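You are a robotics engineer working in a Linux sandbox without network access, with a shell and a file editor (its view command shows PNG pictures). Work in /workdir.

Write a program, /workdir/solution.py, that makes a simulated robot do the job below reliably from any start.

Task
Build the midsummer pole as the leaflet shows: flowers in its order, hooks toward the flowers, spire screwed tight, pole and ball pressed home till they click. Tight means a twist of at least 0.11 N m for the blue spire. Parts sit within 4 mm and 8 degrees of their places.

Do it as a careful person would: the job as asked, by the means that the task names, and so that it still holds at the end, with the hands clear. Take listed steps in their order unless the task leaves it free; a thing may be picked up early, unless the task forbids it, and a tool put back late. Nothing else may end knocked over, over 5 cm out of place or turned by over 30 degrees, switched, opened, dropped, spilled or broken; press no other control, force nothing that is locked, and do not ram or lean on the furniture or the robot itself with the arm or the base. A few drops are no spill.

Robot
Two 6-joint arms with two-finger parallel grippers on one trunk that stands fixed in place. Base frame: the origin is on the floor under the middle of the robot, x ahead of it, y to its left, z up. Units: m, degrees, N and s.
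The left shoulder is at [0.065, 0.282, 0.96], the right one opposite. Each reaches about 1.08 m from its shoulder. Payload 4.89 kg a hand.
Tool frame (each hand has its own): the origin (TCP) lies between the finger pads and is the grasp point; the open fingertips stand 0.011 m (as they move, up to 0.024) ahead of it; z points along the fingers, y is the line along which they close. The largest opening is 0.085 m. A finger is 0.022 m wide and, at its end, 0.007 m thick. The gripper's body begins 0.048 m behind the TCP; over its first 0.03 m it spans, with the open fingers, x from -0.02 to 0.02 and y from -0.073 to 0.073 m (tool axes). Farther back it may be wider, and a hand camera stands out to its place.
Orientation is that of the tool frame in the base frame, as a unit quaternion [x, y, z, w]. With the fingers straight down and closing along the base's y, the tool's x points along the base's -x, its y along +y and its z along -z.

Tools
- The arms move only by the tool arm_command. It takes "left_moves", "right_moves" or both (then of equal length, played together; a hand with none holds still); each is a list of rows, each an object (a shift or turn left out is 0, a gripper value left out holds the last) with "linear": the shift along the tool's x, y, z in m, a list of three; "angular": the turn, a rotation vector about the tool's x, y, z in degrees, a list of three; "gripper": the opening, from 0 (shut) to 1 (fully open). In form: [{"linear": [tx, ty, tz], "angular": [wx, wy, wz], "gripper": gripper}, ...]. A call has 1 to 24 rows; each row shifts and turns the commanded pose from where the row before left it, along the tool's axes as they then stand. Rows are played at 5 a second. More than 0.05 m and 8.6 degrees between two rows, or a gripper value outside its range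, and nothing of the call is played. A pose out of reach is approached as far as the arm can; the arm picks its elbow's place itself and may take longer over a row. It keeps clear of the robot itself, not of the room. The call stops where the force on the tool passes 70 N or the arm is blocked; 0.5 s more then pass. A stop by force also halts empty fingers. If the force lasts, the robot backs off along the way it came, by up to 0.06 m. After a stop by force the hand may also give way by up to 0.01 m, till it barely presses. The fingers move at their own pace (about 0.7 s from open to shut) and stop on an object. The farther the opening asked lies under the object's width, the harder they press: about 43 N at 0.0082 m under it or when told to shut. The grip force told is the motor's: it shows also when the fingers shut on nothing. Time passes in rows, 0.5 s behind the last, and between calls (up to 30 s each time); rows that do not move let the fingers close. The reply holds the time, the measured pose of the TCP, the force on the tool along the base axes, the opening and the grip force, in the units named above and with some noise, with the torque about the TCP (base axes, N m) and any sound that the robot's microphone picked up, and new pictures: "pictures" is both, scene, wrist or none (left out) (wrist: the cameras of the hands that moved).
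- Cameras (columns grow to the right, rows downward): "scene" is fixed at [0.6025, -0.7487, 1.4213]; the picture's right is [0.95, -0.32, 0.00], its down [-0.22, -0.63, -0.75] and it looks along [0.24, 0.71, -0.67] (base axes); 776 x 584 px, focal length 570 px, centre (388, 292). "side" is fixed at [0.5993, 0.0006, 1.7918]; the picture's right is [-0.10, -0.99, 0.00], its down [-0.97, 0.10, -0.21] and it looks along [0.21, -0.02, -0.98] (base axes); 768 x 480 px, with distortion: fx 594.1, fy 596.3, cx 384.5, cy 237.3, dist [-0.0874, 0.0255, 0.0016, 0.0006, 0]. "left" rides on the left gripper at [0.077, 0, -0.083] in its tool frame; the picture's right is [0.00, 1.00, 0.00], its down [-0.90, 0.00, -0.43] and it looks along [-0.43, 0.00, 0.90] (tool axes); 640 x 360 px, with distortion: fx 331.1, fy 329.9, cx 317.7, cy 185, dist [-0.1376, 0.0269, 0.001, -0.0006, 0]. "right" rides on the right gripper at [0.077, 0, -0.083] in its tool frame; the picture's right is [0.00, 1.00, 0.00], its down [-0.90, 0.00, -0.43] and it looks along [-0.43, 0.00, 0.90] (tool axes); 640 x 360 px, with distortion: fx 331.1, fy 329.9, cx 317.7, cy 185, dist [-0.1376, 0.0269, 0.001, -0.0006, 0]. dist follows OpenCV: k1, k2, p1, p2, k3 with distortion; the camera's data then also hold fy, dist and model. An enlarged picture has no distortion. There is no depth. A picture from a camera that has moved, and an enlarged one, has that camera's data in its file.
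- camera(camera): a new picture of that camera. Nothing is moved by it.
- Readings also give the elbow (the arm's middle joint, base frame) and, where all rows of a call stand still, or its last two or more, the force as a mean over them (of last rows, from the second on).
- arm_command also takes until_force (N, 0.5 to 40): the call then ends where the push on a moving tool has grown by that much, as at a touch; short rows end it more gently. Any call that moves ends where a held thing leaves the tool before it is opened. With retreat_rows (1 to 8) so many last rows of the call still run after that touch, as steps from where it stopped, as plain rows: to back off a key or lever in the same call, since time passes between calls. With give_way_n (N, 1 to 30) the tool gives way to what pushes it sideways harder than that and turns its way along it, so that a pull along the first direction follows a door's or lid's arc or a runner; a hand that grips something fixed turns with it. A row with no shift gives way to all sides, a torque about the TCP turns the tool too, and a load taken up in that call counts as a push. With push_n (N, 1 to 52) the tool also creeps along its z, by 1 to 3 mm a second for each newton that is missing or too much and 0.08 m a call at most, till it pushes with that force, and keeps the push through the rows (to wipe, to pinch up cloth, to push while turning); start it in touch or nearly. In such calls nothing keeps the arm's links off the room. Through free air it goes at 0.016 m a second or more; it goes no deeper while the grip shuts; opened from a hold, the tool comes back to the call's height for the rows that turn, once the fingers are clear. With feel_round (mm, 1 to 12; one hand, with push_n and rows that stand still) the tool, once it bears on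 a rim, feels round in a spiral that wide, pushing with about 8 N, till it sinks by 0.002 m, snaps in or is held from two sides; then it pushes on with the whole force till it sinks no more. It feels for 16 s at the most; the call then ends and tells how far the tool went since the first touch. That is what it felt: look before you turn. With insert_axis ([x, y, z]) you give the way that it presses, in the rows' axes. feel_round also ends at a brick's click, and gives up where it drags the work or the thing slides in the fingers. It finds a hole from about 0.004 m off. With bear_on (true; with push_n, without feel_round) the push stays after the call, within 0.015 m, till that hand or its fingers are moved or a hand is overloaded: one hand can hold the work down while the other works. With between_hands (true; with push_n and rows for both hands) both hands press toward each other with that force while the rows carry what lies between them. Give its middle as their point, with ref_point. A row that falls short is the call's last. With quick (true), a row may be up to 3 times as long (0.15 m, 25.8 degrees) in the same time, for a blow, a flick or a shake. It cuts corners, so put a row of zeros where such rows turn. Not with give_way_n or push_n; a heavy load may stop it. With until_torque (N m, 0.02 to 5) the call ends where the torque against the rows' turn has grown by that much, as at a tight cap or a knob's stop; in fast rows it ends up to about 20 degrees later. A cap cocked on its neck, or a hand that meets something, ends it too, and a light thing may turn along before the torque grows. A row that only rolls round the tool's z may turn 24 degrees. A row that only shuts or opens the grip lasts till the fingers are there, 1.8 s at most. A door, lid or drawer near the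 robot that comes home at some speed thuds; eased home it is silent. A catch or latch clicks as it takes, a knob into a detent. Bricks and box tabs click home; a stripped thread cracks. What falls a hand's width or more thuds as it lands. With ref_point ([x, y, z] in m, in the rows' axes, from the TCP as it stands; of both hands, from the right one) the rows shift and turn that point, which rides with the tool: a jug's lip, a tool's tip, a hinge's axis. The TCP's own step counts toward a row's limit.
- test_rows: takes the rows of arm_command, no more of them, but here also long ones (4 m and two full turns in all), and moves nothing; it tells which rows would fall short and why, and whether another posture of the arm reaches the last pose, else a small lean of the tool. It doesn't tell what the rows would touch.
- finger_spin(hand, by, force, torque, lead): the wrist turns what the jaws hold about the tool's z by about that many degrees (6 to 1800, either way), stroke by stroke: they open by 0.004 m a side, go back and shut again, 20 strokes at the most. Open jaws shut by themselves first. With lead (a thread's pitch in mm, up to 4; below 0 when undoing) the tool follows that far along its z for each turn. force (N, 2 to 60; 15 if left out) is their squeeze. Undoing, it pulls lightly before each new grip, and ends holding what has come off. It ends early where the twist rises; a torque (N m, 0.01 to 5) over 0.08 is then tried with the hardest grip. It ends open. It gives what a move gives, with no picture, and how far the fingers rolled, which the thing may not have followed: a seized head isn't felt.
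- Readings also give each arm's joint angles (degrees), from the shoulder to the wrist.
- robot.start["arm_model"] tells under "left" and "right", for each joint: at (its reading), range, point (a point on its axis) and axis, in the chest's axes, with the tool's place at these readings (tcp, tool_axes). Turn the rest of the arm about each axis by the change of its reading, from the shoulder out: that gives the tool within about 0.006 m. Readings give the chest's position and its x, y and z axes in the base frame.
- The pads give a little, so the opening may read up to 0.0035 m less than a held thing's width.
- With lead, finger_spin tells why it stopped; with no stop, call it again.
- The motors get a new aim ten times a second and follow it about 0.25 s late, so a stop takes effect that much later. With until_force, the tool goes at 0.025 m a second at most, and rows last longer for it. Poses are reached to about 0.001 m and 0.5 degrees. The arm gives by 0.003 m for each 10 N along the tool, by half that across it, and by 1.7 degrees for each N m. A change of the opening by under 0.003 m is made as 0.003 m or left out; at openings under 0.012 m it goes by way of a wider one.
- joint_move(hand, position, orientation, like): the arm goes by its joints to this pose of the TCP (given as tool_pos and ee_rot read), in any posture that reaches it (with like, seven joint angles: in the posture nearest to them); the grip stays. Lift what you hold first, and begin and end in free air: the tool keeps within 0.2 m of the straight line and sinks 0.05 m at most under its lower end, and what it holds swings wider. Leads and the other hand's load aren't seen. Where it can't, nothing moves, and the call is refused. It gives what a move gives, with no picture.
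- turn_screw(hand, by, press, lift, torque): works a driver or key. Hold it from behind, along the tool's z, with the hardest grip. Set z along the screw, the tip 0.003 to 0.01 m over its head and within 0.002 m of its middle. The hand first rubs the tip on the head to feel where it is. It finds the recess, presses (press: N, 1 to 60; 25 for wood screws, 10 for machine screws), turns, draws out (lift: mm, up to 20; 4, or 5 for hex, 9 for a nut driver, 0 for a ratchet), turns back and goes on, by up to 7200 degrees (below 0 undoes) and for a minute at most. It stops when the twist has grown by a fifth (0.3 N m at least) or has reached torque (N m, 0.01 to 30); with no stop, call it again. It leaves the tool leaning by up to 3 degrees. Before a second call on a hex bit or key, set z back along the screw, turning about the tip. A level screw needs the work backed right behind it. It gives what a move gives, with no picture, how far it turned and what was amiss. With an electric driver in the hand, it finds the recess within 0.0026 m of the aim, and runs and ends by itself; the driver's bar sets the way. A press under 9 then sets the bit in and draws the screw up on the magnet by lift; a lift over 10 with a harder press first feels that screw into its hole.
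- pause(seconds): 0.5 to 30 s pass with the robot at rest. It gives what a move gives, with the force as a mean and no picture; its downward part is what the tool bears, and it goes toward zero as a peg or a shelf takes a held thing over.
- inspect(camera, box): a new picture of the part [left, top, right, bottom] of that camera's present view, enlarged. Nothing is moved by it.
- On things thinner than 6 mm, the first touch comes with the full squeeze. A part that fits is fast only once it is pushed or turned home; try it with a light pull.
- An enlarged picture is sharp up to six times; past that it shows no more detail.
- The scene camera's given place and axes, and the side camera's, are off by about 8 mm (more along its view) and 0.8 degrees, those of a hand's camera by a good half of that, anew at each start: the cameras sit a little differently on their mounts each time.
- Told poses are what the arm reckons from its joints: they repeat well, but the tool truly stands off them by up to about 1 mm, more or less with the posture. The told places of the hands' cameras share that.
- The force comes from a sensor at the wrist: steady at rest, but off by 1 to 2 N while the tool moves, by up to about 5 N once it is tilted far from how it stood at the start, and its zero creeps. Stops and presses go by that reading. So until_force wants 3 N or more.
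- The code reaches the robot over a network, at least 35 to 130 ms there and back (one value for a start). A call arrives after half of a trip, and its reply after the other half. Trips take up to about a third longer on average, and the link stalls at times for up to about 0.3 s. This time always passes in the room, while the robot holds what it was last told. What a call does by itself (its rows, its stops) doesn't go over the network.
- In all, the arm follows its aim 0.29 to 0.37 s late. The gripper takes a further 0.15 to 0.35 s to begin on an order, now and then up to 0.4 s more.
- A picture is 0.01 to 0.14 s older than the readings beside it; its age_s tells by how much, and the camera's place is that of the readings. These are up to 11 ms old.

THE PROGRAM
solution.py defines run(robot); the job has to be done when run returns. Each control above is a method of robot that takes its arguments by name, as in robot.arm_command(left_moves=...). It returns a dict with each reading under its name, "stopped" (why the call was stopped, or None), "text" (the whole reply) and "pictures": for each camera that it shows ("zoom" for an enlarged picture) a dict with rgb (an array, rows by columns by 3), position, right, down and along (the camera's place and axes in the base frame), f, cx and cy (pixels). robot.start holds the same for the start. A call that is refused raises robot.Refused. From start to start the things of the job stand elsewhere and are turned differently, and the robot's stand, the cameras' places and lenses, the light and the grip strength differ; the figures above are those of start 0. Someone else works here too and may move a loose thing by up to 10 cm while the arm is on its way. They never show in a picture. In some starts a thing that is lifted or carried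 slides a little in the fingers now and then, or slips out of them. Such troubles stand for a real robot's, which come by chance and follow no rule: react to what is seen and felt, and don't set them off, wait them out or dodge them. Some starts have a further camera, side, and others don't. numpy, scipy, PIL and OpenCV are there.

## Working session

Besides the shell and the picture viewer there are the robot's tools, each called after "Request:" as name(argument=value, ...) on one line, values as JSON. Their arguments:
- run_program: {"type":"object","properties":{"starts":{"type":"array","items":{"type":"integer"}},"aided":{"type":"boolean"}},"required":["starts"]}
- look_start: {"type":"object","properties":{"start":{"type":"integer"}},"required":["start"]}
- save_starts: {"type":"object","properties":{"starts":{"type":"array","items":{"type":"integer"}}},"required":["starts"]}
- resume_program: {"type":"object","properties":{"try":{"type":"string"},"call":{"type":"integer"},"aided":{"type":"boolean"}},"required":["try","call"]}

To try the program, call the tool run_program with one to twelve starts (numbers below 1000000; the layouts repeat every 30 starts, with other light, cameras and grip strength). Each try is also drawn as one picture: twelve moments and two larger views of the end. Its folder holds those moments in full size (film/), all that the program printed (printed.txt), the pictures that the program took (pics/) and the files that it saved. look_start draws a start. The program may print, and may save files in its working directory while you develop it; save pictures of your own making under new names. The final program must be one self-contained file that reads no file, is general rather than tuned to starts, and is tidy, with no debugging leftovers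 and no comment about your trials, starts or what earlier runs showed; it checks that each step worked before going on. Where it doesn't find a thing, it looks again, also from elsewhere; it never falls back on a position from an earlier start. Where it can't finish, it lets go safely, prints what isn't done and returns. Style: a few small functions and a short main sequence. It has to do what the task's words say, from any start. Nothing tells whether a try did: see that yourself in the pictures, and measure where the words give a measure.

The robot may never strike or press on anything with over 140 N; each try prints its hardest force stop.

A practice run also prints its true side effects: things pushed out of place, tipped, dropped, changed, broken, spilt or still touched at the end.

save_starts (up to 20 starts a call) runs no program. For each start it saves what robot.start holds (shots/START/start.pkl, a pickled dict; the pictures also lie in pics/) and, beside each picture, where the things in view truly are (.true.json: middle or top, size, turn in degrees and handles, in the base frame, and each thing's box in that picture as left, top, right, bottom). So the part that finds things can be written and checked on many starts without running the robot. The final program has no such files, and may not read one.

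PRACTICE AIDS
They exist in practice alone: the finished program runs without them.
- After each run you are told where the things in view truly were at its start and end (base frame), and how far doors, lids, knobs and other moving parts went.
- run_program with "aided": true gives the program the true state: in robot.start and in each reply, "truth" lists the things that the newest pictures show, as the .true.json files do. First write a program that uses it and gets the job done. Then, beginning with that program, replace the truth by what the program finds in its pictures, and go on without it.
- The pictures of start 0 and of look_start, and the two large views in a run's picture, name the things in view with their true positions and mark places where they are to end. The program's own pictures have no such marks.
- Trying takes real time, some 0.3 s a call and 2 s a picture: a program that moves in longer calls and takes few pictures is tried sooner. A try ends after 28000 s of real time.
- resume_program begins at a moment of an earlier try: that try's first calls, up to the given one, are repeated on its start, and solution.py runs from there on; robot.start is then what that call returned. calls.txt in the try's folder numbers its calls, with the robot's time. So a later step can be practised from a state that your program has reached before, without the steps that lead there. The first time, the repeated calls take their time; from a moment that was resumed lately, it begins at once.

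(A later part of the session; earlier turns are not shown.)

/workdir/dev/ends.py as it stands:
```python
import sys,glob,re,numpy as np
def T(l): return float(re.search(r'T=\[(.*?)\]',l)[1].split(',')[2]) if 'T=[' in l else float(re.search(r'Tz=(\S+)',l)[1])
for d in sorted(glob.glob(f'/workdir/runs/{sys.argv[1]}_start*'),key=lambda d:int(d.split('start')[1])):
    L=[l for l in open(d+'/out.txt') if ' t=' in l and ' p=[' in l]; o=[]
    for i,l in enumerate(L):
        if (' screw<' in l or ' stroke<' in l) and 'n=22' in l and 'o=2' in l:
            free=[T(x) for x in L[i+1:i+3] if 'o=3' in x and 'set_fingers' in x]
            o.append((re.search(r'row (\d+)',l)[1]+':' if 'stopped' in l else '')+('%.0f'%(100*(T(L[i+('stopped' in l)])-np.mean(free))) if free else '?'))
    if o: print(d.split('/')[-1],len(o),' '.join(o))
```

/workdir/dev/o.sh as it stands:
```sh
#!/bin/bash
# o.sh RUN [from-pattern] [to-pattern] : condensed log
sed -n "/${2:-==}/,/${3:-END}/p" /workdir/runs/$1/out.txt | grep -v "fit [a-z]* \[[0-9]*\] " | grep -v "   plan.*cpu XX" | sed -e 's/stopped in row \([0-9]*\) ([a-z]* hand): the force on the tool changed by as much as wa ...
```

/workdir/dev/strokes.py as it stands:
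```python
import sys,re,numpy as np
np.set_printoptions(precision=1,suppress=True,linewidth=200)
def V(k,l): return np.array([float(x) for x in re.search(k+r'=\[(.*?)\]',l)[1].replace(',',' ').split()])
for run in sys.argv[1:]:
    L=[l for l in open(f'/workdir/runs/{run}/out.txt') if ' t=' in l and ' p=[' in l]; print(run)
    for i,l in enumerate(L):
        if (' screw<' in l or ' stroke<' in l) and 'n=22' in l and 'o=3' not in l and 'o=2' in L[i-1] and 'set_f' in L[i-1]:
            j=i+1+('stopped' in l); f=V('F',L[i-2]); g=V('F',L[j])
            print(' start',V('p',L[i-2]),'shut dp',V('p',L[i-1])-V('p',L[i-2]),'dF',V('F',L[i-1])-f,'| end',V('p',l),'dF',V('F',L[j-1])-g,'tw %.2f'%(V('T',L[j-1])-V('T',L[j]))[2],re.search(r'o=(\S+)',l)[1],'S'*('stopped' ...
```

Request:
run_program(starts=[37,47,32,34,35,36,38,40])

```text
start 37: the program ran to its end; ended at 1081 s after 515 calls; force stops 0; side effects: none; picture: runs/030_start37/film.png
truly, at the start (base frame, m): pole foot middle [0.866, -0.047, 0.752], turned -75.0 degrees; long crossbar middle [0.738, -0.378, 0.747], turned -84.0 degrees; large wreath middle [0.717, 0.362, 0.771], turned -83.0 degrees; large wreath middle [0.726, 0.29, 0.771], turned -83.0 degrees; short crossbar middle [0.832, -0.31, 0.747], turned -102.0 degrees; small wreath middle [0.734, 0.219, 0.766], turned -83.0 degrees; small wreath middle [0.743, 0.148, 0.766], turned -83.0 degrees; pole sleeve middle [0.832, -0.426, 0.763], turned -128.0 degrees; white flower middle [0.832, 0.21, 0.775], turned -106.0 degrees; blue flower middle [0.912, 0.278, 0.775], turned -106.0 degrees; yellow flower middle [0.879, 0.378, 0.775], turned -106.0 degrees; pink flower middle [0.896, 0.222, 0.775], turned -106.0 degrees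; red flower middle [0.848, 0.266, 0.775], turned -106.0 degrees; purple flower middle [0.863, 0.322, 0.775], turned -106.0 degrees; orange flower middle [0.927, 0.334, 0.775], turned -106.0 degrees; little birch middle [0.983, -0.283, 0.796], turned -91.0 degrees
truly, at the end (base frame, m): pole foot middle [0.877, -0.044, 0.752], turned -76.0 degrees; long crossbar middle [0.883, -0.043, 0.915], turned -76.0 degrees; large wreath middle [0.851, 0.043, 0.899], turned -75.0 degrees; large wreath middle [0.896, -0.135, 0.898], turned -77.0 degrees; short crossbar middle [0.882, -0.043, 0.975], turned -76.0 degrees; small wreath middle [0.882, -0.086, 0.963], turned -77.0 degrees; small wreath middle [0.862, -0.005, 0.964], turned -75.0 degrees; pole sleeve middle [0.897, -0.04, 0.945], turned -99.0 degrees; white flower middle [0.806, 0.052, 0.775], turned -136.0 degrees; blue flower middle [0.815, 0.016, 0.775], turned 164.0 degrees; yellow flower middle [0.824, -0.02, 0.775], turned 163.0 degrees; pink flower middle [0.833, -0.055, 0.775], turned -136.0 degrees; red flower middle [0.843, -0.092, 0.775], turned -135.0 degrees; purple flower middle [0.851, -0.127, 0.775], turned 165.0 degrees; orange flower middle [0.86, -0.163, 0.775], turned 164.0 degrees; little birch middle [0.942, -0.136, 0.796], turned -77.0 degrees
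Trouble: the short bar is not in the hand.
Trouble: the short bar is not in the hand.

start 47: the program ran to its end; ended at 873 s after 435 calls; force stops 0; side effects: none; picture: runs/030_start47/film.png
truly, at the start (base frame, m): pole foot middle [0.887, -0.06, 0.752], turned -87.0 degrees; long crossbar middle [0.722, -0.327, 0.747], turned -72.0 degrees; large wreath middle [0.774, 0.373, 0.771], turned -87.0 degrees; large wreath middle [0.778, 0.301, 0.771], turned -87.0 degrees; short crossbar middle [0.835, -0.317, 0.747], turned -93.0 degrees; small wreath middle [0.781, 0.229, 0.766], turned -87.0 degrees; small wreath middle [0.784, 0.157, 0.766], turned -87.0 degrees; pole sleeve middle [0.827, -0.41, 0.763], turned -76.0 degrees; white flower middle [0.877, 0.14, 0.775], turned -95.0 degrees; blue flower middle [0.942, 0.221, 0.775], turned -95.0 degrees; yellow flower middle [0.892, 0.313, 0.775], turned -95.0 degrees; pink flower middle [0.937, 0.164, 0.775], turned -95.0 degrees; red flower middle [0.882, 0.197, 0.775], turned -95.0 degrees; purple flower middle [0.887, 0.255, 0.775], turned -95.0 degrees; orange flower middle [0.947, 0.279, 0.775], turned -95.0 degrees; little birch middle [0.969, -0.277, 0.796], turned -100.0 degrees
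truly, at the end (base frame, m): pole foot middle [0.893, -0.062, 0.752], turned -89.0 degrees; long crossbar middle [0.897, -0.061, 0.915], turned -89.0 degrees; large wreath middle [0.887, 0.031, 0.899], turned -89.0 degrees; large wreath middle [0.888, -0.153, 0.898], turned -89.0 degrees; short crossbar middle [0.898, -0.062, 0.975], turned -90.0 degrees; small wreath middle [0.887, -0.02, 0.963], turned -88.0 degrees; small wreath middle [0.888, -0.104, 0.963], turned -89.0 degrees; pole sleeve middle [0.913, -0.061, 0.945], turned -53.0 degrees; white flower middle [0.845, 0.048, 0.775], turned -89.0 degrees; blue flower middle [0.845, 0.011, 0.775], turned -151.0 degrees; yellow flower middle [0.846, -0.025, 0.775], turned -150.0 degrees; pink flower middle [0.846, -0.062, 0.775], turned -148.0 degrees; red flower middle [0.848, -0.1, 0.775], turned -150.0 degrees; purple flower middle [0.848, -0.137, 0.775], turned -150.0 degrees; orange flower middle [0.848, -0.173, 0.775], turned -151.0 degrees; little birch middle [0.934, 0.041, 0.796], turned -78.0 degrees

start 32: the program ran to its end; ended at 634 s after 304 calls; force stops 0; side effects: none; picture: runs/030_start32/film.png
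truly, at the start (base frame, m): pole foot middle [0.862, -0.056, 0.752], turned -99.0 degrees; long crossbar middle [0.67, -0.333, 0.747], turned -81.0 degrees; large wreath middle [0.7, 0.373, 0.771], turned -99.0 degrees; large wreath middle [0.689, 0.302, 0.771], turned -99.0 degrees; short crossbar middle [0.843, -0.28, 0.747], turned -112.0 degrees; small wreath middle [0.678, 0.231, 0.766], turned -99.0 degrees; small wreath middle [0.667, 0.16, 0.766], turned -99.0 degrees; pole sleeve middle [0.801, -0.438, 0.763], turned -112.0 degrees; white flower middle [0.818, 0.191, 0.775], turned -93.0 degrees; blue flower middle [0.88, 0.275, 0.775], turned -93.0 degrees; yellow flower middle [0.826, 0.365, 0.775], turned -93.0 degrees; pink flower middle [0.877, 0.217, 0.775], turned -93.0 degrees; red flower middle [0.821, 0.249, 0.775], turned -93.0 degrees; purple flower middle [0.824, 0.307, 0.775], turned -93.0 degrees; orange flower middle [0.883, 0.333, 0.775], turned -93.0 degrees; little birch middle [0.96, -0.263, 0.796], turned -84.0 degrees
truly, at the end (base frame, m): pole foot middle [0.863, -0.056, 0.752], turned -99.0 degrees; long crossbar middle [0.867, -0.057, 0.915], turned -99.0 degrees; large wreath middle [0.7, 0.373, 0.771], turned -99.0 degrees; large wreath middle [0.689, 0.302, 0.771], turned -99.0 degrees; short crossbar middle [0.843, -0.28, 0.747], turned -112.0 degrees; small wreath middle [0.678, 0.231, 0.766], turned -99.0 degrees; small wreath middle [0.667, 0.16, 0.766], turned -99.0 degrees; pole sleeve middle [0.801, -0.441, 0.763], turned -127.0 degrees; white flower middle [0.835, 0.061, 0.775], turned -99.0 degrees; blue flower middle [0.829, 0.025, 0.775], turned -100.0 degrees; yellow flower middle [0.823, -0.013, 0.775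], turned -160.0 degrees; pink flower middle [0.818, -0.048, 0.775], turned -159.0 degrees; red flower middle [0.812, -0.085, 0.775], turned -161.0 degrees; purple flower middle [0.806, -0.122, 0.775], turned -159.0 degrees; orange flower middle [0.8, -0.158, 0.775], turned -162.0 degrees; little birch middle [0.918, 0.042, 0.796], turned -63.0 degrees
Trouble: the blue flower is not in the hand.
Trouble: the sleeve is not in the hand.
Stopped: row 1 steps farther than a row can; nothing moved. Not done: sleeve, short bar, spire, ball, large left wreath, large right wreath, small left wreath, small right wreath

start 34: the program ran to its end; ended at 192 s after 91 calls; force stops 0; side effects: none; picture: runs/030_start34/film.png
truly, at the start (base frame, m): pole foot middle [0.858, -0.048, 0.752], turned -92.0 degrees; long crossbar middle [0.712, -0.299, 0.747], turned -92.0 degrees; large wreath middle [0.782, 0.374, 0.771], turned -94.0 degrees; large wreath middle [0.777, 0.302, 0.771], turned -94.0 degrees; short crossbar middle [0.796, -0.309, 0.747], turned -95.0 degrees; small wreath middle [0.773, 0.23, 0.766], turned -94.0 degrees; small wreath middle [0.768, 0.158, 0.766], turned -94.0 degrees; pole sleeve middle [0.81, -0.436, 0.763], turned -72.0 degrees; white flower middle [0.928, 0.164, 0.775], turned -96.0 degrees; blue flower middle [0.994, 0.245, 0.775], turned -96.0 degrees; yellow flower middle [0.945, 0.337, 0.775], turned -96.0 degrees; pink flower middle [0.988, 0.187, 0.775], turned -96.0 degrees; red flower middle [0.933, 0.222, 0.775], turned -96.0 degrees; purple flower middle [0.939, 0.279, 0.775], turned -96.0 degrees; orange flower middle [1.0, 0.302, 0.775], turned -96.0 degrees; little birch middle [0.914, -0.298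, 0.796], turned -84.0 degrees
truly, at the end (base frame, m): pole foot middle [0.858, -0.048, 0.752], turned -92.0 degrees; long crossbar middle [0.712, -0.299, 0.747], turned -92.0 degrees; large wreath middle [0.782, 0.374, 0.771], turned -94.0 degrees; large wreath middle [0.777, 0.302, 0.771], turned -94.0 degrees; short crossbar middle [0.796, -0.309, 0.747], turned -95.0 degrees; small wreath middle [0.773, 0.23, 0.766], turned -94.0 degrees; small wreath middle [0.768, 0.158, 0.766], turned -94.0 degrees; pole sleeve middle [0.81, -0.436, 0.763], turned -72.0 degrees; white flower middle [0.817, 0.065, 0.775], turned -92.0 degrees; blue flower middle [0.815, 0.028, 0.775], turned -152.0 degrees; yellow flower middle [0.814, -0.009, 0.775], turned -153.0 degrees; pink flower middle [0.988, 0.187, 0.775], turned -155.0 degrees; red flower middle [0.933, 0.222, 0.775], turned -96.0 degrees; purple flower middle [0.939, 0.279, 0.775], turned -96.0 degrees; orange flower middle [1.0, 0.302, 0.775], turned -96.0 degrees; little birch middle [0.914, -0.298, 0.796], turned -84.0 degrees
Stopped: row 1 steps farther than a row can; nothing moved. Not done: pink flower, red flower, purple flower, orange flower, left birch, right birch, pole, long bar, sleeve, short bar, spire, ball, large left wreath, large right wreath, small left wreath, small right wreath

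start 35: the program ran to its end; ended at 1813 s after 730 calls; force stops 0; side effects: none; picture: runs/030_start35/film.png
truly, at the start (base frame, m): pole foot middle [0.888, -0.05, 0.752], turned -101.0 degrees; long crossbar middle [0.7, -0.314, 0.747], turned -86.0 degrees; large wreath middle [0.744, 0.35, 0.771], turned -100.0 degrees; large wreath middle [0.732, 0.279, 0.771], turned -100.0 degrees; short crossbar middle [0.789, -0.297, 0.747], turned -93.0 degrees; small wreath middle [0.72, 0.208, 0.766], turned -100.0 degrees; small wreath middle [0.708, 0.137, 0.766], turned -100.0 degrees; pole sleeve middle [0.879, -0.451, 0.763], turned -114.0 degrees; white flower middle [0.87, 0.186, 0.775], turned -88.0 degrees; blue flower middle [0.924, 0.275, 0.775], turned -88.0 degrees; yellow flower middle [0.862, 0.36, 0.775], turned -88.0 degrees; pink flower middle [0.926, 0.217, 0.775], turned -88.0 degrees; red flower middle [0.867, 0.244, 0.775], turned -88.0 degrees; purple flower middle [0.864, 0.302, 0.775], turned -88.0 degrees; orange flower middle [0.921, 0.333, 0.775], turned -88.0 degrees; little birch middle [0.969, -0.261, 0.796], turned -70.0 degrees
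truly, at the end (base frame, m): pole foot middle [0.894, -0.055, 0.752], turned -109.0 degrees; long crossbar middle [0.898, -0.056, 0.915], turned -109.0 degrees; large wreath middle [0.918, 0.033, 0.898], turned -110.0 degrees; large wreath middle [0.858, -0.14, 0.898], turned -109.0 degrees; short crossbar middle [0.899, -0.056, 0.975], turned -110.0 degrees; small wreath middle [0.875, -0.092, 0.963], turned -110.0 degrees; small wreath middle [0.904, -0.013, 0.963], turned -111.0 degrees; pole sleeve middle [0.913, -0.061, 0.945], turned -91.0 degrees; white flower middle [0.869, 0.161, 0.793], turned -90.0 degrees; blue flower middle [0.875, 0.031, 0.775], turned -50.0 degrees; yellow flower middle [0.863, -0.005, 0.775], turned -169.0 degrees; pink flower middle [0.851, -0.039, 0.775], turned -169.0 degrees; red flower middle [0.838, -0.075, 0.775], turned -170.0 degrees; purple flower middle [0.826, -0.109, 0.775], turned -169.0 degrees; orange flower middle [0.813, -0.143, 0.775], turned -170.0 degrees; little birch middle [0.899, -0.167, 0.796], turned -73.0 degrees
Trouble: the white flower is not in the hand.
Trouble: the white flower is not found.
Trouble: the white flower is not found.
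Trouble: the white flower is not found.
Trouble: the white flower is not found.
Trouble: the long bar is not in the hand.
Trouble: the large right wreath is not in the hand.

start 36: the program ran to its end; ended at 1184 s after 558 calls; force stops 0; side effects: none; picture: runs/030_start36/film.png
truly, at the start (base frame, m): pole foot middle [0.845, -0.072, 0.752], turned -89.0 degrees; long crossbar middle [0.698, -0.339, 0.747], turned -81.0 degrees; large wreath middle [0.667, 0.341, 0.771], turned -77.0 degrees; large wreath middle [0.683, 0.271, 0.771], turned -77.0 degrees; short crossbar middle [0.858, -0.311, 0.747], turned -85.0 degrees; small wreath middle [0.699, 0.201, 0.766], turned -77.0 degrees; small wreath middle [0.714, 0.13, 0.766], turned -77.0 degrees; pole sleeve middle [0.797, -0.435, 0.763], turned -111.0 degrees; white flower middle [0.852, 0.157, 0.775], turned -88.0 degrees; blue flower middle [0.906, 0.247, 0.775], turned -88.0 degrees; yellow flower middle [0.845, 0.331, 0.775], turned -88.0 degrees; pink flower middle [0.909, 0.189, 0.775], turned -88.0 degrees; red flower middle [0.849, 0.215, 0.775], turned -88.0 degrees; purple flower middle [0.847, 0.273, 0.775], turned -88.0 degrees; orange flower middle [0.904, 0.305, 0.775], turned -88.0 degrees; little birch middle [0.952, -0.302, 0.796], turned -87.0 degrees
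truly, at the end (base frame, m): pole foot middle [0.854, -0.073, 0.752], turned -94.0 degrees; long crossbar middle [0.859, -0.074, 0.915], turned -94.0 degrees; large wreath middle [0.857, 0.018, 0.898], turned -94.0 degrees; large wreath middle [0.842, -0.165, 0.898], turned -95.0 degrees; short crossbar middle [0.859, -0.074, 0.975], turned -94.0 degrees; small wreath middle [0.845, -0.115, 0.963], turned -95.0 degrees; small wreath middle [0.853, -0.031, 0.963], turned -94.0 degrees; pole sleeve middle [0.873, -0.075, 0.945], turned -86.0 degrees; white flower middle [0.815, 0.04, 0.775], turned -93.0 degrees; blue flower middle [0.813, 0.003, 0.775], turned -154.0 degrees; yellow flower middle [0.81, -0.033, 0.775], turned -155.0 degrees; pink flower middle [0.809, -0.07, 0.775], turned -153.0 degrees; red flower middle [0.806, -0.107, 0.775], turned -154.0 degrees; purple flower middle [0.804, -0.144, 0.775], turned -153.0 degrees; orange flower middle [0.801, -0.181, 0.775], turned -95.0 degrees; little birch middle [0.888, -0.181, 0.796], turned -91.0 degrees
Trouble: the orange flower is not in the hand.
Trouble: the short bar is not in the hand.
Trouble: the ball is not in the hand.

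start 38: the program ran to its end; ended at 2076 s after 886 calls; force stops 0; side effects: none; picture: runs/030_start38/film.png
truly, at the start (base frame, m): pole foot middle [0.885, -0.045, 0.752], turned -97.0 degrees; long crossbar middle [0.721, -0.341, 0.747], turned -79.0 degrees; large wreath middle [0.701, 0.388, 0.771], turned -93.0 degrees; large wreath middle [0.697, 0.316, 0.771], turned -93.0 degrees; short crossbar middle [0.828, -0.27, 0.747], turned -79.0 degrees; small wreath middle [0.694, 0.244, 0.766], turned -93.0 degrees; small wreath middle [0.69, 0.172, 0.766], turned -93.0 degrees; pole sleeve middle [0.832, -0.436, 0.763], turned -85.0 degrees; white flower middle [0.828, 0.156, 0.775], turned -100.0 degrees; blue flower middle [0.9, 0.232, 0.775], turned -100.0 degrees; yellow flower middle [0.858, 0.327, 0.775], turned -100.0 degrees; pink flower middle [0.89, 0.174, 0.775], turned -100.0 degrees; red flower middle [0.838, 0.213, 0.775], turned -100.0 degrees; purple flower middle [0.848, 0.27, 0.775], turned -100.0 degrees; orange flower middle [0.91, 0.289, 0.775], turned -100.0 degrees; little birch middle [0.925, -0.26, 0.796], turned -90.0 degrees
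truly, at the end (base frame, m): pole foot middle [0.887, -0.045, 0.752], turned -99.0 degrees; long crossbar middle [0.892, -0.046, 0.915], turned -100.0 degrees; large wreath middle [0.867, -0.135, 0.898], turned -101.0 degrees; large wreath middle [0.899, 0.046, 0.898], turned -100.0 degrees; short crossbar middle [0.892, -0.046, 0.975], turned -100.0 degrees; small wreath middle [0.891, -0.003, 0.963], turned -101.0 degrees; small wreath middle [0.875, -0.085, 0.963], turned -101.0 degrees; pole sleeve middle [0.907, -0.047, 0.945], turned 118.0 degrees; white flower middle [0.859, 0.071, 0.775], turned -100.0 degrees; blue flower middle [0.855, 0.037, 0.775], turned -40.0 degrees; yellow flower middle [0.848, -0.002, 0.775], turned -158.0 degrees; pink flower middle [0.842, -0.039, 0.775], turned -158.0 degrees; red flower middle [0.837, -0.075, 0.775], turned 84.0 degrees; purple flower middle [0.831, -0.111, 0.775], turned -158.0 degrees; orange flower middle [0.825, -0.147, 0.775], turned -159.0 degrees; little birch middle [0.975, -0.26, 0.766], turned -95.0 degrees
Trouble: the red flower is not in the hand.
Trouble: the left birch is not in the hand.
Trouble: the right birch is not found.
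Trouble: the right birch is not found.
Trouble: the right birch is not found.
Trouble: the right birch is not found.
Trouble: the right birch is not found.
Trouble: the fingers missed the long bar.
Trouble: the right arm was stopped on its way.
Trouble: the large left wreath is not in the hand.

start 40: the program ran to its end; ended at 1387 s after 610 calls; force stops 0; side effects: none; picture: runs/030_start40/film.png
truly, at the start (base frame, m): pole foot middle [0.883, -0.071, 0.752], turned -91.0 degrees; long crossbar middle [0.723, -0.321, 0.747], turned -93.0 degrees; large wreath middle [0.74, 0.409, 0.771], turned -86.0 degrees; large wreath middle [0.745, 0.337, 0.771], turned -86.0 degrees; short crossbar middle [0.815, -0.278, 0.747], turned -91.0 degrees; small wreath middle [0.75, 0.266, 0.766], turned -86.0 degrees; small wreath middle [0.755, 0.194, 0.766], turned -86.0 degrees; pole sleeve middle [0.828, -0.401, 0.763], turned -63.0 degrees; white flower middle [0.904, 0.141, 0.775], turned -77.0 degrees; blue flower middle [0.94, 0.239, 0.775], turned -77.0 degrees; yellow flower middle [0.864, 0.311, 0.775], turned -77.0 degrees; pink flower middle [0.954, 0.183, 0.775], turned -77.0 degrees; red flower middle [0.891, 0.198, 0.775], turned -77.0 degrees; purple flower middle [0.877, 0.254, 0.775], turned -77.0 degrees; orange flower middle [0.927, 0.296, 0.775], turned -77.0 degrees; little birch middle [0.93, -0.28, 0.796], turned -70.0 degrees
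truly, at the end (base frame, m): pole foot middle [0.888, -0.072, 0.752], turned -94.0 degrees; long crossbar middle [0.893, -0.072, 0.915], turned -95.0 degrees; large wreath middle [0.892, 0.02, 0.898], turned -96.0 degrees; large wreath middle [0.876, -0.162, 0.898], turned -96.0 degrees; short crossbar middle [0.893, -0.072, 0.975], turned -96.0 degrees; small wreath middle [0.88, -0.113, 0.964], turned -96.0 degrees; small wreath middle [0.888, -0.029, 0.964], turned -96.0 degrees; pole sleeve middle [0.908, -0.074, 0.945], turned -146.0 degrees; white flower middle [0.85, 0.042, 0.775], turned -93.0 degrees; blue flower middle [0.848, 0.005, 0.775], turned -154.0 degrees; yellow flower middle [0.845, -0.032, 0.775], turned -154.0 degrees; pink flower middle [0.843, -0.069, 0.775], turned -158.0 degrees; red flower middle [0.84, -0.105, 0.775], turned -154.0 degrees; purple flower middle [0.838, -0.143, 0.775], turned -154.0 degrees; orange flower middle [0.836, -0.179, 0.775], turned -155.0 degrees; little birch middle [0.935, 0.031, 0.796], turned -58.0 degrees
Trouble: the purple flower is not in the hand.
Trouble: the purple flower is not found.
Trouble: the fingers missed the sleeve.
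Trouble: the sleeve is not in the hand.
Trouble: the small right wreath is not in the hand.
```

```bash
cd /workdir; python dev/ends.py 030; python dev/strokes.py 030_start37 030_start35 | cut -c1-150; grep -B3 "Stopped\|INJECTED" runs/030_start34/out.txt | tail -4 | cut -c1-150;  tail -8 runs/030_start34/out.txt | cut -c1-120; dev/o.sh 030_start37 '== short bar' '== spire' | grep -v "stock\|travel<look\|travel<app" | cut -c1-170 | head -40
```

```text
030_start35 17 0 -1 0 1 -5 2 4 3 -4 0 4 3 2 -6 1 16:14 3:28
030_start36 17 7 -7 7 -4 1 -2 2 0 4 -1 6 1 4 1 6 22:23 3:25
030_start37 17 -4 2 1 2 -4 5 6 3 5 4 4 1 2 0 2 14:27 3:19
030_start38 17 3 -1 3 8 1 7 -2 2 0 1 0 5 -1 21:3 1 13:20 10:30
030_start40 17 8 3 -3 -5 22:2 1 0 1 4 1 3 7 3 6 6 10:14 9:20
030_start47 18 5 2 -1 4 1 1 2 0 4 3 4 8 5 -2 1 15:11 4:21 6:19
030_start37
 start [ 882.6  -42.5 1012.6] shut dp [ 0.9 -0.5  0.7] dF [ 2.8 -1.2  0.6] | end [ 881.6  -38.6 1013.4] dF [ 2.9 -1.6  0.3] tw -0.04 27.5 
 start [ 884.6  -43.6 1013.6] shut dp [-0.4  0.3  0.2] dF [-1.7  0.8  0.2] | end [ 882.6  -38.4 1014. ] dF [ 1.7  1.4 -0.2] tw 0.02 27.5 
 start [ 883.4  -42.  1013.1] shut dp [ 1.1 -1.3  0.7] dF [ 2.4 -1.6  1.3] | end [ 882.1  -38.1 1013.8] dF [ 3.6 -0.8  1.5] tw 0.01 27.2 
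 start [ 884.2  -42.9 1012.8] shut dp [ 0.5 -0.3  0.3] dF [ 2.2 -1.1  0.5] | end [ 884.   -38.3 1012.9] dF [ 0.3  0.1 -2.5] tw 0.02 27.5 
 start [ 885.5  -43.9 1012.7] shut dp [ 0.2 -0.2  1.4] dF [ 0.8 -1.1  0.3] | end [ 883.4  -37.9 1013.7] dF [ 1.2 -2.2  2.2] tw -0.04 27.5 
 start [ 885.4  -44.6 1013.7] shut dp [0.  0.  0.1] dF [ 0.2 -0.9  0.1] | end [ 884.   -39.2 1013.8] dF [0.8 2.8 0.6] tw 0.05 27.5 
 start [ 886.6  -43.7 1013.3] shut dp [ 0.3 -0.1  0.7] dF [ 3.3 -0.9  1.4] | end [ 885.2  -38.8 1013.7] dF [ 2.5 -2.1 -0.2] tw 0.06 28.2 
 start [ 887.8  -45.  1012.8] shut dp [-0.3  0.   0.2] dF [0.2 0.1 0.5] | end [ 886.2  -39.6 1013.1] dF [ 1.3  1.2 -0.1] tw 0.03 27.5 
 start [ 887.   -44.7 1013.7] shut dp [ 0.6 -0.9  0.7] dF [ 3.  -2.2  1.6] | end [ 884.5  -38.4 1014. ] dF [ 2.9 -1.1  2. ] tw 0.05 28.2 
 start [ 888.9  -45.4 1013.5] shut dp [ 0.1 -0.1  0. ] dF [ 0.6 -0.4  0. ] | end [ 887.7  -40.  1013.9] dF [2.2 2.5 1.1] tw 0.04 27.5 
 start [ 889.3  -43.4 1013.7] shut dp [ 1.  -1.8  0.7] dF [ 3.1 -2.7  1.9] | end [ 888.5  -38.4 1013.9] dF [2.4 0.1 1.7] tw 0.04 27.2 
 start [ 890.4  -44.9 1014.1] shut dp [ 1.  -1.2  0.7] dF [ 2.3 -1.6  0.2] | end [ 888.6  -38.  1014.3] dF [1.5 3.3 0.4] tw 0.01 27.5 
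 start [ 891.4  -43.7 1013.3] shut dp [ 1.  -0.9  0.4] dF [ 2.4 -1.5  0.9] | end [ 889.6  -38.3 1013.7] dF [2.2 2.3 2.7] tw 0.02 27.5 
 start [ 893.4  -43.7 1012.7] shut dp [ 0.4 -0.2 -0.2] dF [ 1.5 -0.9  0.3] | end [ 891.5  -38.2 1012.5] dF [0.2 0.8 0.2] tw 0.00 27.5 
 start [ 893.8  -44.6 1013.7] shut dp [-0.2  0.   0.2] dF [-0.6  0.   0.3] | end [ 891.1  -38.  1013.8] dF [ 0.5  0.2 -0.3] tw 0.02 27.5 
 start [ 894.   -44.  1012.8] shut dp [0.  0.  0.1] dF [0.  0.1 0.1] | end [ 891.7  -40.8 1012.7] dF [ 0.1 -0.9  0. ] tw 0.27 28.2 S
 start [ 893.6  -43.6 1012.6] shut dp [ 0.3 -0.2  1.2] dF [ 0.7 -0.1 -0.2] | end [ 893.8  -43.9 1013.8] dF [0.1 0.4 0.3] tw 0.19 28.2 S
030_start35
 start [ 906.4  -59.7 1013.2] shut dp [-0.4  0.2  0.2] dF [-1.7  0.6  0. ] | end [ 905.3  -54.9 1013.4] dF [3.1 0.9 1.2] tw 0.00 28.1 
 start [ 905.9  -57.8 1012.8] shut dp [ 0.8 -1.1  0.6] dF [ 2.9 -2.6  1.6] | end [ 906.   -54.1 1013.1] dF [ 1.3 -4.   0.5] tw -0.01 27.6 
 start [ 907.2  -60.7 1013.4] shut dp [ 0.4 -0.3  0.1] dF [ 2.2 -1.1  0.5] | end [ 904.9  -55.2 1013.4] dF [2.4 2.1 1.1] tw 0.00 27.6 
 start [ 907.8  -60.  1013.2] shut dp [ 0.3 -0.3  0.1] dF [ 1.  -0.6  1. ] | end [ 906.6  -55.  1013.2] dF [ 0.1 -0.5  0.8] tw 0.01 27.6 
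 start [ 909.   -60.8 1013.6] shut dp [-0.3  0.3  0.2] dF [-0.9  0.5  0.8] | end [ 906.5  -55.1 1013.6] dF [0.4 1.1 0.2] tw -0.05 27.6 
 start [ 908.1  -59.9 1013.5] shut dp [ 0.2 -0.1  0.2] dF [0.8 0.1 0.2] | end [ 906.7  -54.9 1013.2] dF [ 0.3 -0.4  0.4] tw 0.02 28.1 
 start [ 907.6  -60.  1013.4] shut dp [ 0.3 -0.4  0.1] dF [ 1.2 -0.9  0.7] | end [ 906.6  -54.3 1013.5] dF [ 1.1 -3.8  0.2] tw 0.04 26.8 
 start [ 908.4  -61.7 1013.7] shut dp [-0.1  0.   0. ] dF [-0.6  0.3  0.1] | end [ 907.6  -57.2 1014.3] dF [2.6 1.  0. ] tw 0.03 28.1 
 start [ 908.6  -61.7 1013.4] shut dp [ 0.3 -0.3  0.9] dF [-0.1 -0.8  1.4] | end [ 906.5  -56.3 1014.4] dF [ 1.1 -4.7  2.2] tw -0.04 26.8 
 start [ 907.6  -62.6 1012.9] shut dp [ 0.8 -0.8  0.1] dF [ 1.3 -1.8 -0.2] | end [ 906.2  -57.4 1013. ] dF [ 0.7 -3.4  0.6] tw 0.00 28.1 
 start [ 908.4  -64.2 1013.7] shut dp [ 0.3 -0.4  0.1] dF [ 1.9 -1.3  0.9] | end [ 906.6  -59.4 1013.7] dF [3.  0.6 1.4] tw 0.04 27.6 
 start [ 909.5  -64.2 1013.1] shut dp [ 0.4 -0.5  0.3] dF [ 1.6 -1.9  0.5] | end [ 908.2  -59.5 1012.7] dF [2.5 0.  0.8] tw 0.03 27.3 
 start [ 910.1  -65.2 1014.1] shut dp [ 0.3 -0.3  0. ] dF [ 1.7 -1.   0.3] | end [ 908.5  -59.2 1013.9] dF [ 0.3 -0.7  0.6] tw 0.02 27.6 
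 start [ 910.1  -64.9 1013. ] shut dp [ 0.3 -0.3  0. ] dF [ 1.5 -1.7  0.3] | end [ 909.5  -59.4 1012.9] dF [-2.  -0.2  0.5] tw -0.06 26.8 
 start [ 911.1  -66.9 1012.7] shut dp [-0.4  0.3  0.1] dF [-1.2  0.5 -0.2] | end [ 909.3  -60.4 1012.7] dF [2.7 0.3 1.3] tw 0.01 28.1 
 start [ 910.8  -65.8 1013.8] shut dp [ 0.5 -0.7  0.4] dF [ 1.9 -1.4  0.4] | end [ 907.3  -61.9 1013.2] dF [-0.2  0.5  0.1] tw 0.14 26.8 S
 start [ 912.   -65.5 1013.9] shut dp [-0.3  0.4  0.2] dF [-1.6  1.3  0.7] | end [ 911.3  -65.  1014. ] dF [-1.2  0.7  0.2] tw 0.28 27.6 S
  84 t=174.3 l fetch<mount n=1 p=[980.6 186.5 879.5] F=[-1.8 -1.2  0.1] T=[0.14, -0.28, 0.06] o=25.2
  85 t=178.1 l travel<put_down n=13 p=[987.1 192.5 850.4] F=[ 0.4 -1.6  0.1] T=[0.16, -0.02, -0.01] o=25.2
  86 t=182.0 l put_down<stand_back n=15 p=[987.  192.9 810.2] F=[ 0.5 -1.6  0.9] T=[0.15, -0.02, -0.01] o=25.2 stopped i
  87 t=183.3 l set_fingers<let_go n=1 p=[987.  192.9 810.2] F=[ 0.3 -1.5  0.7] T=[0.2, -0.03, 0.0] o=35.6
  88 t=184.7 l let_go<put_down n=3 p=[983.  222.5 862. ] F=[ 0.4 -1.  -0.1] T=[0.06, -0.03, -0.02] o=35.6
  89 t=188.8 l travel<stand_back n=17 p=[ 580.8  360.4 1060.3] F=[-1.9 -1.2 -0.5] T=[0.15, -0.34, 0.04] o=35.6
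  90 t=192.0 r travel<stand_back n=12 p=[ 580.3 -359.9 1060.1] F=[-0.9 -0.2 -0.4] T=[0.05, -0.13, 0.0] o=85.3
END t=192.0 real=254
== short bar after call 235 t=442.6
 plan right c49 w22/36 78/55^ > 90/55^ stopover [ 800. -320. 740.] up1.0 yaw -0 cpu 0.2
 rest [238] [ 0.1 -2.2 -0. ] [-0. -0. -0.1] 0.75 [175]
 plan right c49 w22/36 78/55^ > 90/55^ stopover [ 800. -320. 740.] up1.0 yaw -0 cpu 0.2
 239 t=452.3 r grasp<fetch n=3 p=[ 828.6 -394.4 797.9] F=[-2.1 2.6 -1.3] T=[-0.11, -0.19, -0.29] o=36.5
 240 t=455.6 r grasp<fetch n=4 p=[ 839.2 -345. 763.2] F=[-2. 2.3 -0.5] T=[-0.18, -0.16, -0.26] o=36.5
 241 t=457.0 r set_fingers<grasp n=1 p=[ 839.1 -346. 763.4] F=[-2. 2.7 -0.7] T=[-0.18, -0.15, -0.28] o=22.1
 242 t=458.4 r withdraw<fetch n=4 p=[ 839.3 -346. 808.1] F=[-1.5 2.4 -1.5] T=[-0.1, -0.12, -0.23] o=22.1
 243 t=459.8 r travel<put_down n=4 p=[ 799.6 -353.1 803.6] F=[-1.5 2.3 -1.4] T=[-0.09, -0.12, -0.17] o=22.1
 244 t=463.5 r put_down<fetch n=15 p=[ 799.6 -353.6 763.3] F=[-1.3 2.6 0.1] T=[-0.17, -0.1, -0.15] o=22.1 FSTOP15
 245 t=464.7 r set_fingers<let_go n=1 p=[ 799.5 -353.6 763.2] F=[-1.8 2.6 -0.5] T=[-0.21, -0.13, -0.17] o=31.7
 246 t=466.1 r let_go<put_down n=4 p=[ 799.5 -403.2 798.2] F=[-1.9 3. -0.8] T=[-0.2, -0.14, -0.22] o=32.0
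 plan right c49 w22/36 90/55^ > 90/55^ stopover [ 800. -320. 740.] up1.0 yaw -0 cpu 0.2
 rest [248] [ 0.3 0.1 -0. ] [-0. -0. -0.6] 0.82 [175]
 plan right c49 w22/36 89/55^ > 90/55^ stopover [ 800. -320. 740.] up1.0 yaw -0 cpu 0.2
 249 t=469.1 r grasp<fetch n=3 p=[ 799.4 -403.4 798.1] F=[-1.8 2.8 -1.2] T=[-0.15, -0.14, -0.21] o=35.8
 250 t=472.4 r grasp<fetch n=4 p=[ 800.2 -353. 763.1] F=[-1.8 2.7 -0.8] T=[-0.18, -0.14, -0.2] o=35.5
 251 t=473.8 r set_fingers<grasp n=1 p=[ 800.2 -353. 763. ] F=[-2.1 2.5 -0.9] T=[-0.13, -0.16, -0.21] o=22.1
 252 t=475.2 r withdraw<fetch n=4 p=[ 800. -353.2 808.4] F=[-2. 2.8 -1.3] T=[-0.16, -0.14, -0.23] o=22.1
 253 t=476.5 r travel<put_down n=3 p=[ 800.2 -353.4 802.9] F=[-1.6 2.7 -1.1] T=[-0.17, -0.11, -0.16] o=22.1
 254 t=480.2 r put_down<fetch n=15 p=[ 800.3 -353.5 763.1] F=[-1.8 2.5 0.3] T=[-0.12, -0.12, -0.19] o=22.1 FSTOP15
 255 t=481.5 r set_fingers<let_go n=1 p=[ 800.3 -353.5 763.1] F=[-1.9 2.3 -0.8] T=[-0.16, -0.14, -0.21] o=31.7
 256 t=482.7 r let_go<put_down n=3 p=[ 800. -401.8 797.2] F=[-1.6 2.2 -0.9] T=[-0.12, -0.11, -0.18] o=31.7
 plan right c49 w22/36 90/55^ > 90/55^ stopover [ 800. -320. 740.] up1.0 yaw -0 cpu 0.2
 rest [258] [ 0.4 0.4 -0. ] [-0. -0. 0.1] 0.84 [186]
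 plan right c49 w22/36 90/55^ > 90/55^ stopover [ 800. -320. 740.] up1.0 yaw -0 cpu 0.5
 259 t=485.7 r grasp<fetch n=3 p=[ 800.6 -403.2 798.1] F=[-2.2 2.8 -1. ] T=[-0.16, -0.16, -0.24] o=35.5
 260 t=489.0 r grasp<fetch n=4 p=[ 799.9 -352.7 763.1] F=[-2.2 2.4 -1. ] T=[-0.13, -0.15, -0.24] o=35.5
 261 t=490.4 r set_fingers<grasp n=1 p=[ 799.9 -352.7 763.1] F=[-2.2 2.5 -0.9] T=[-0.12, -0.16, -0.22] o=22.1
 262 t=492.0 r withdraw<fetch n=4 p=[ 799.7 -352.8 808.6] F=[-1.8 2.6 -0.9] T=[-0.16, -0.11, -0.2] o=0.0 STOP4: the held thing left the tool
! mishap: the short bar is not in the hand
 263 t=493.4 r set_fingers<let_go n=1 p=[ 799.7 -352.9 808.5] F=[-2. 2.5 -1.2] T=[-0.11, -0.14, -0.23] o=32.0
 264 t=494.9 r let_go n=4 p=[ 799.6 -402.5 843. ] F=[-1.8 2.4 -1.2] T=[-0.12, -0.12, -0.2] o=32.0
 find short bar
 search [266, 268, 270, 273, 275, 277] cpu 21 [ 814.2 -328.1 747. ] up1.00 0.78| [ 814.2 -328.1 747. ] up1.00 0.78| [ 814.2 -328.1 747. ] up1.00 0.78| [ 814.2 -328.1 747.
 search [279, 281, 283] cpu 2 [ 814.7 -328.3 747. ] up1.00 0.78| [ 814.7 -328.3 747. ] up1.00 0.78| [ 814.7 -328.3 747. ] up1.00 0.77| [ 814.7 -328.3 747. ] up1.00 0.77| 
 found short bar [ 814.9 -328.3 746.4] axis [0.03, -0.01, 1.0]
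 plan right c24 w22/36 100/46^ > 120/45^ stopover [ 800. -320. 740.] up1.0 yaw 30 cpu 0.4
 rest [285] [-0.2 -1.8 -0. ] [-0. -0. -0.1] 0.71 [170]
 plan right c24 w22/36 100/46^ > 120/45^ stopover [ 800. -320. 740.] up1.0 yaw 30 cpu 0.4
```

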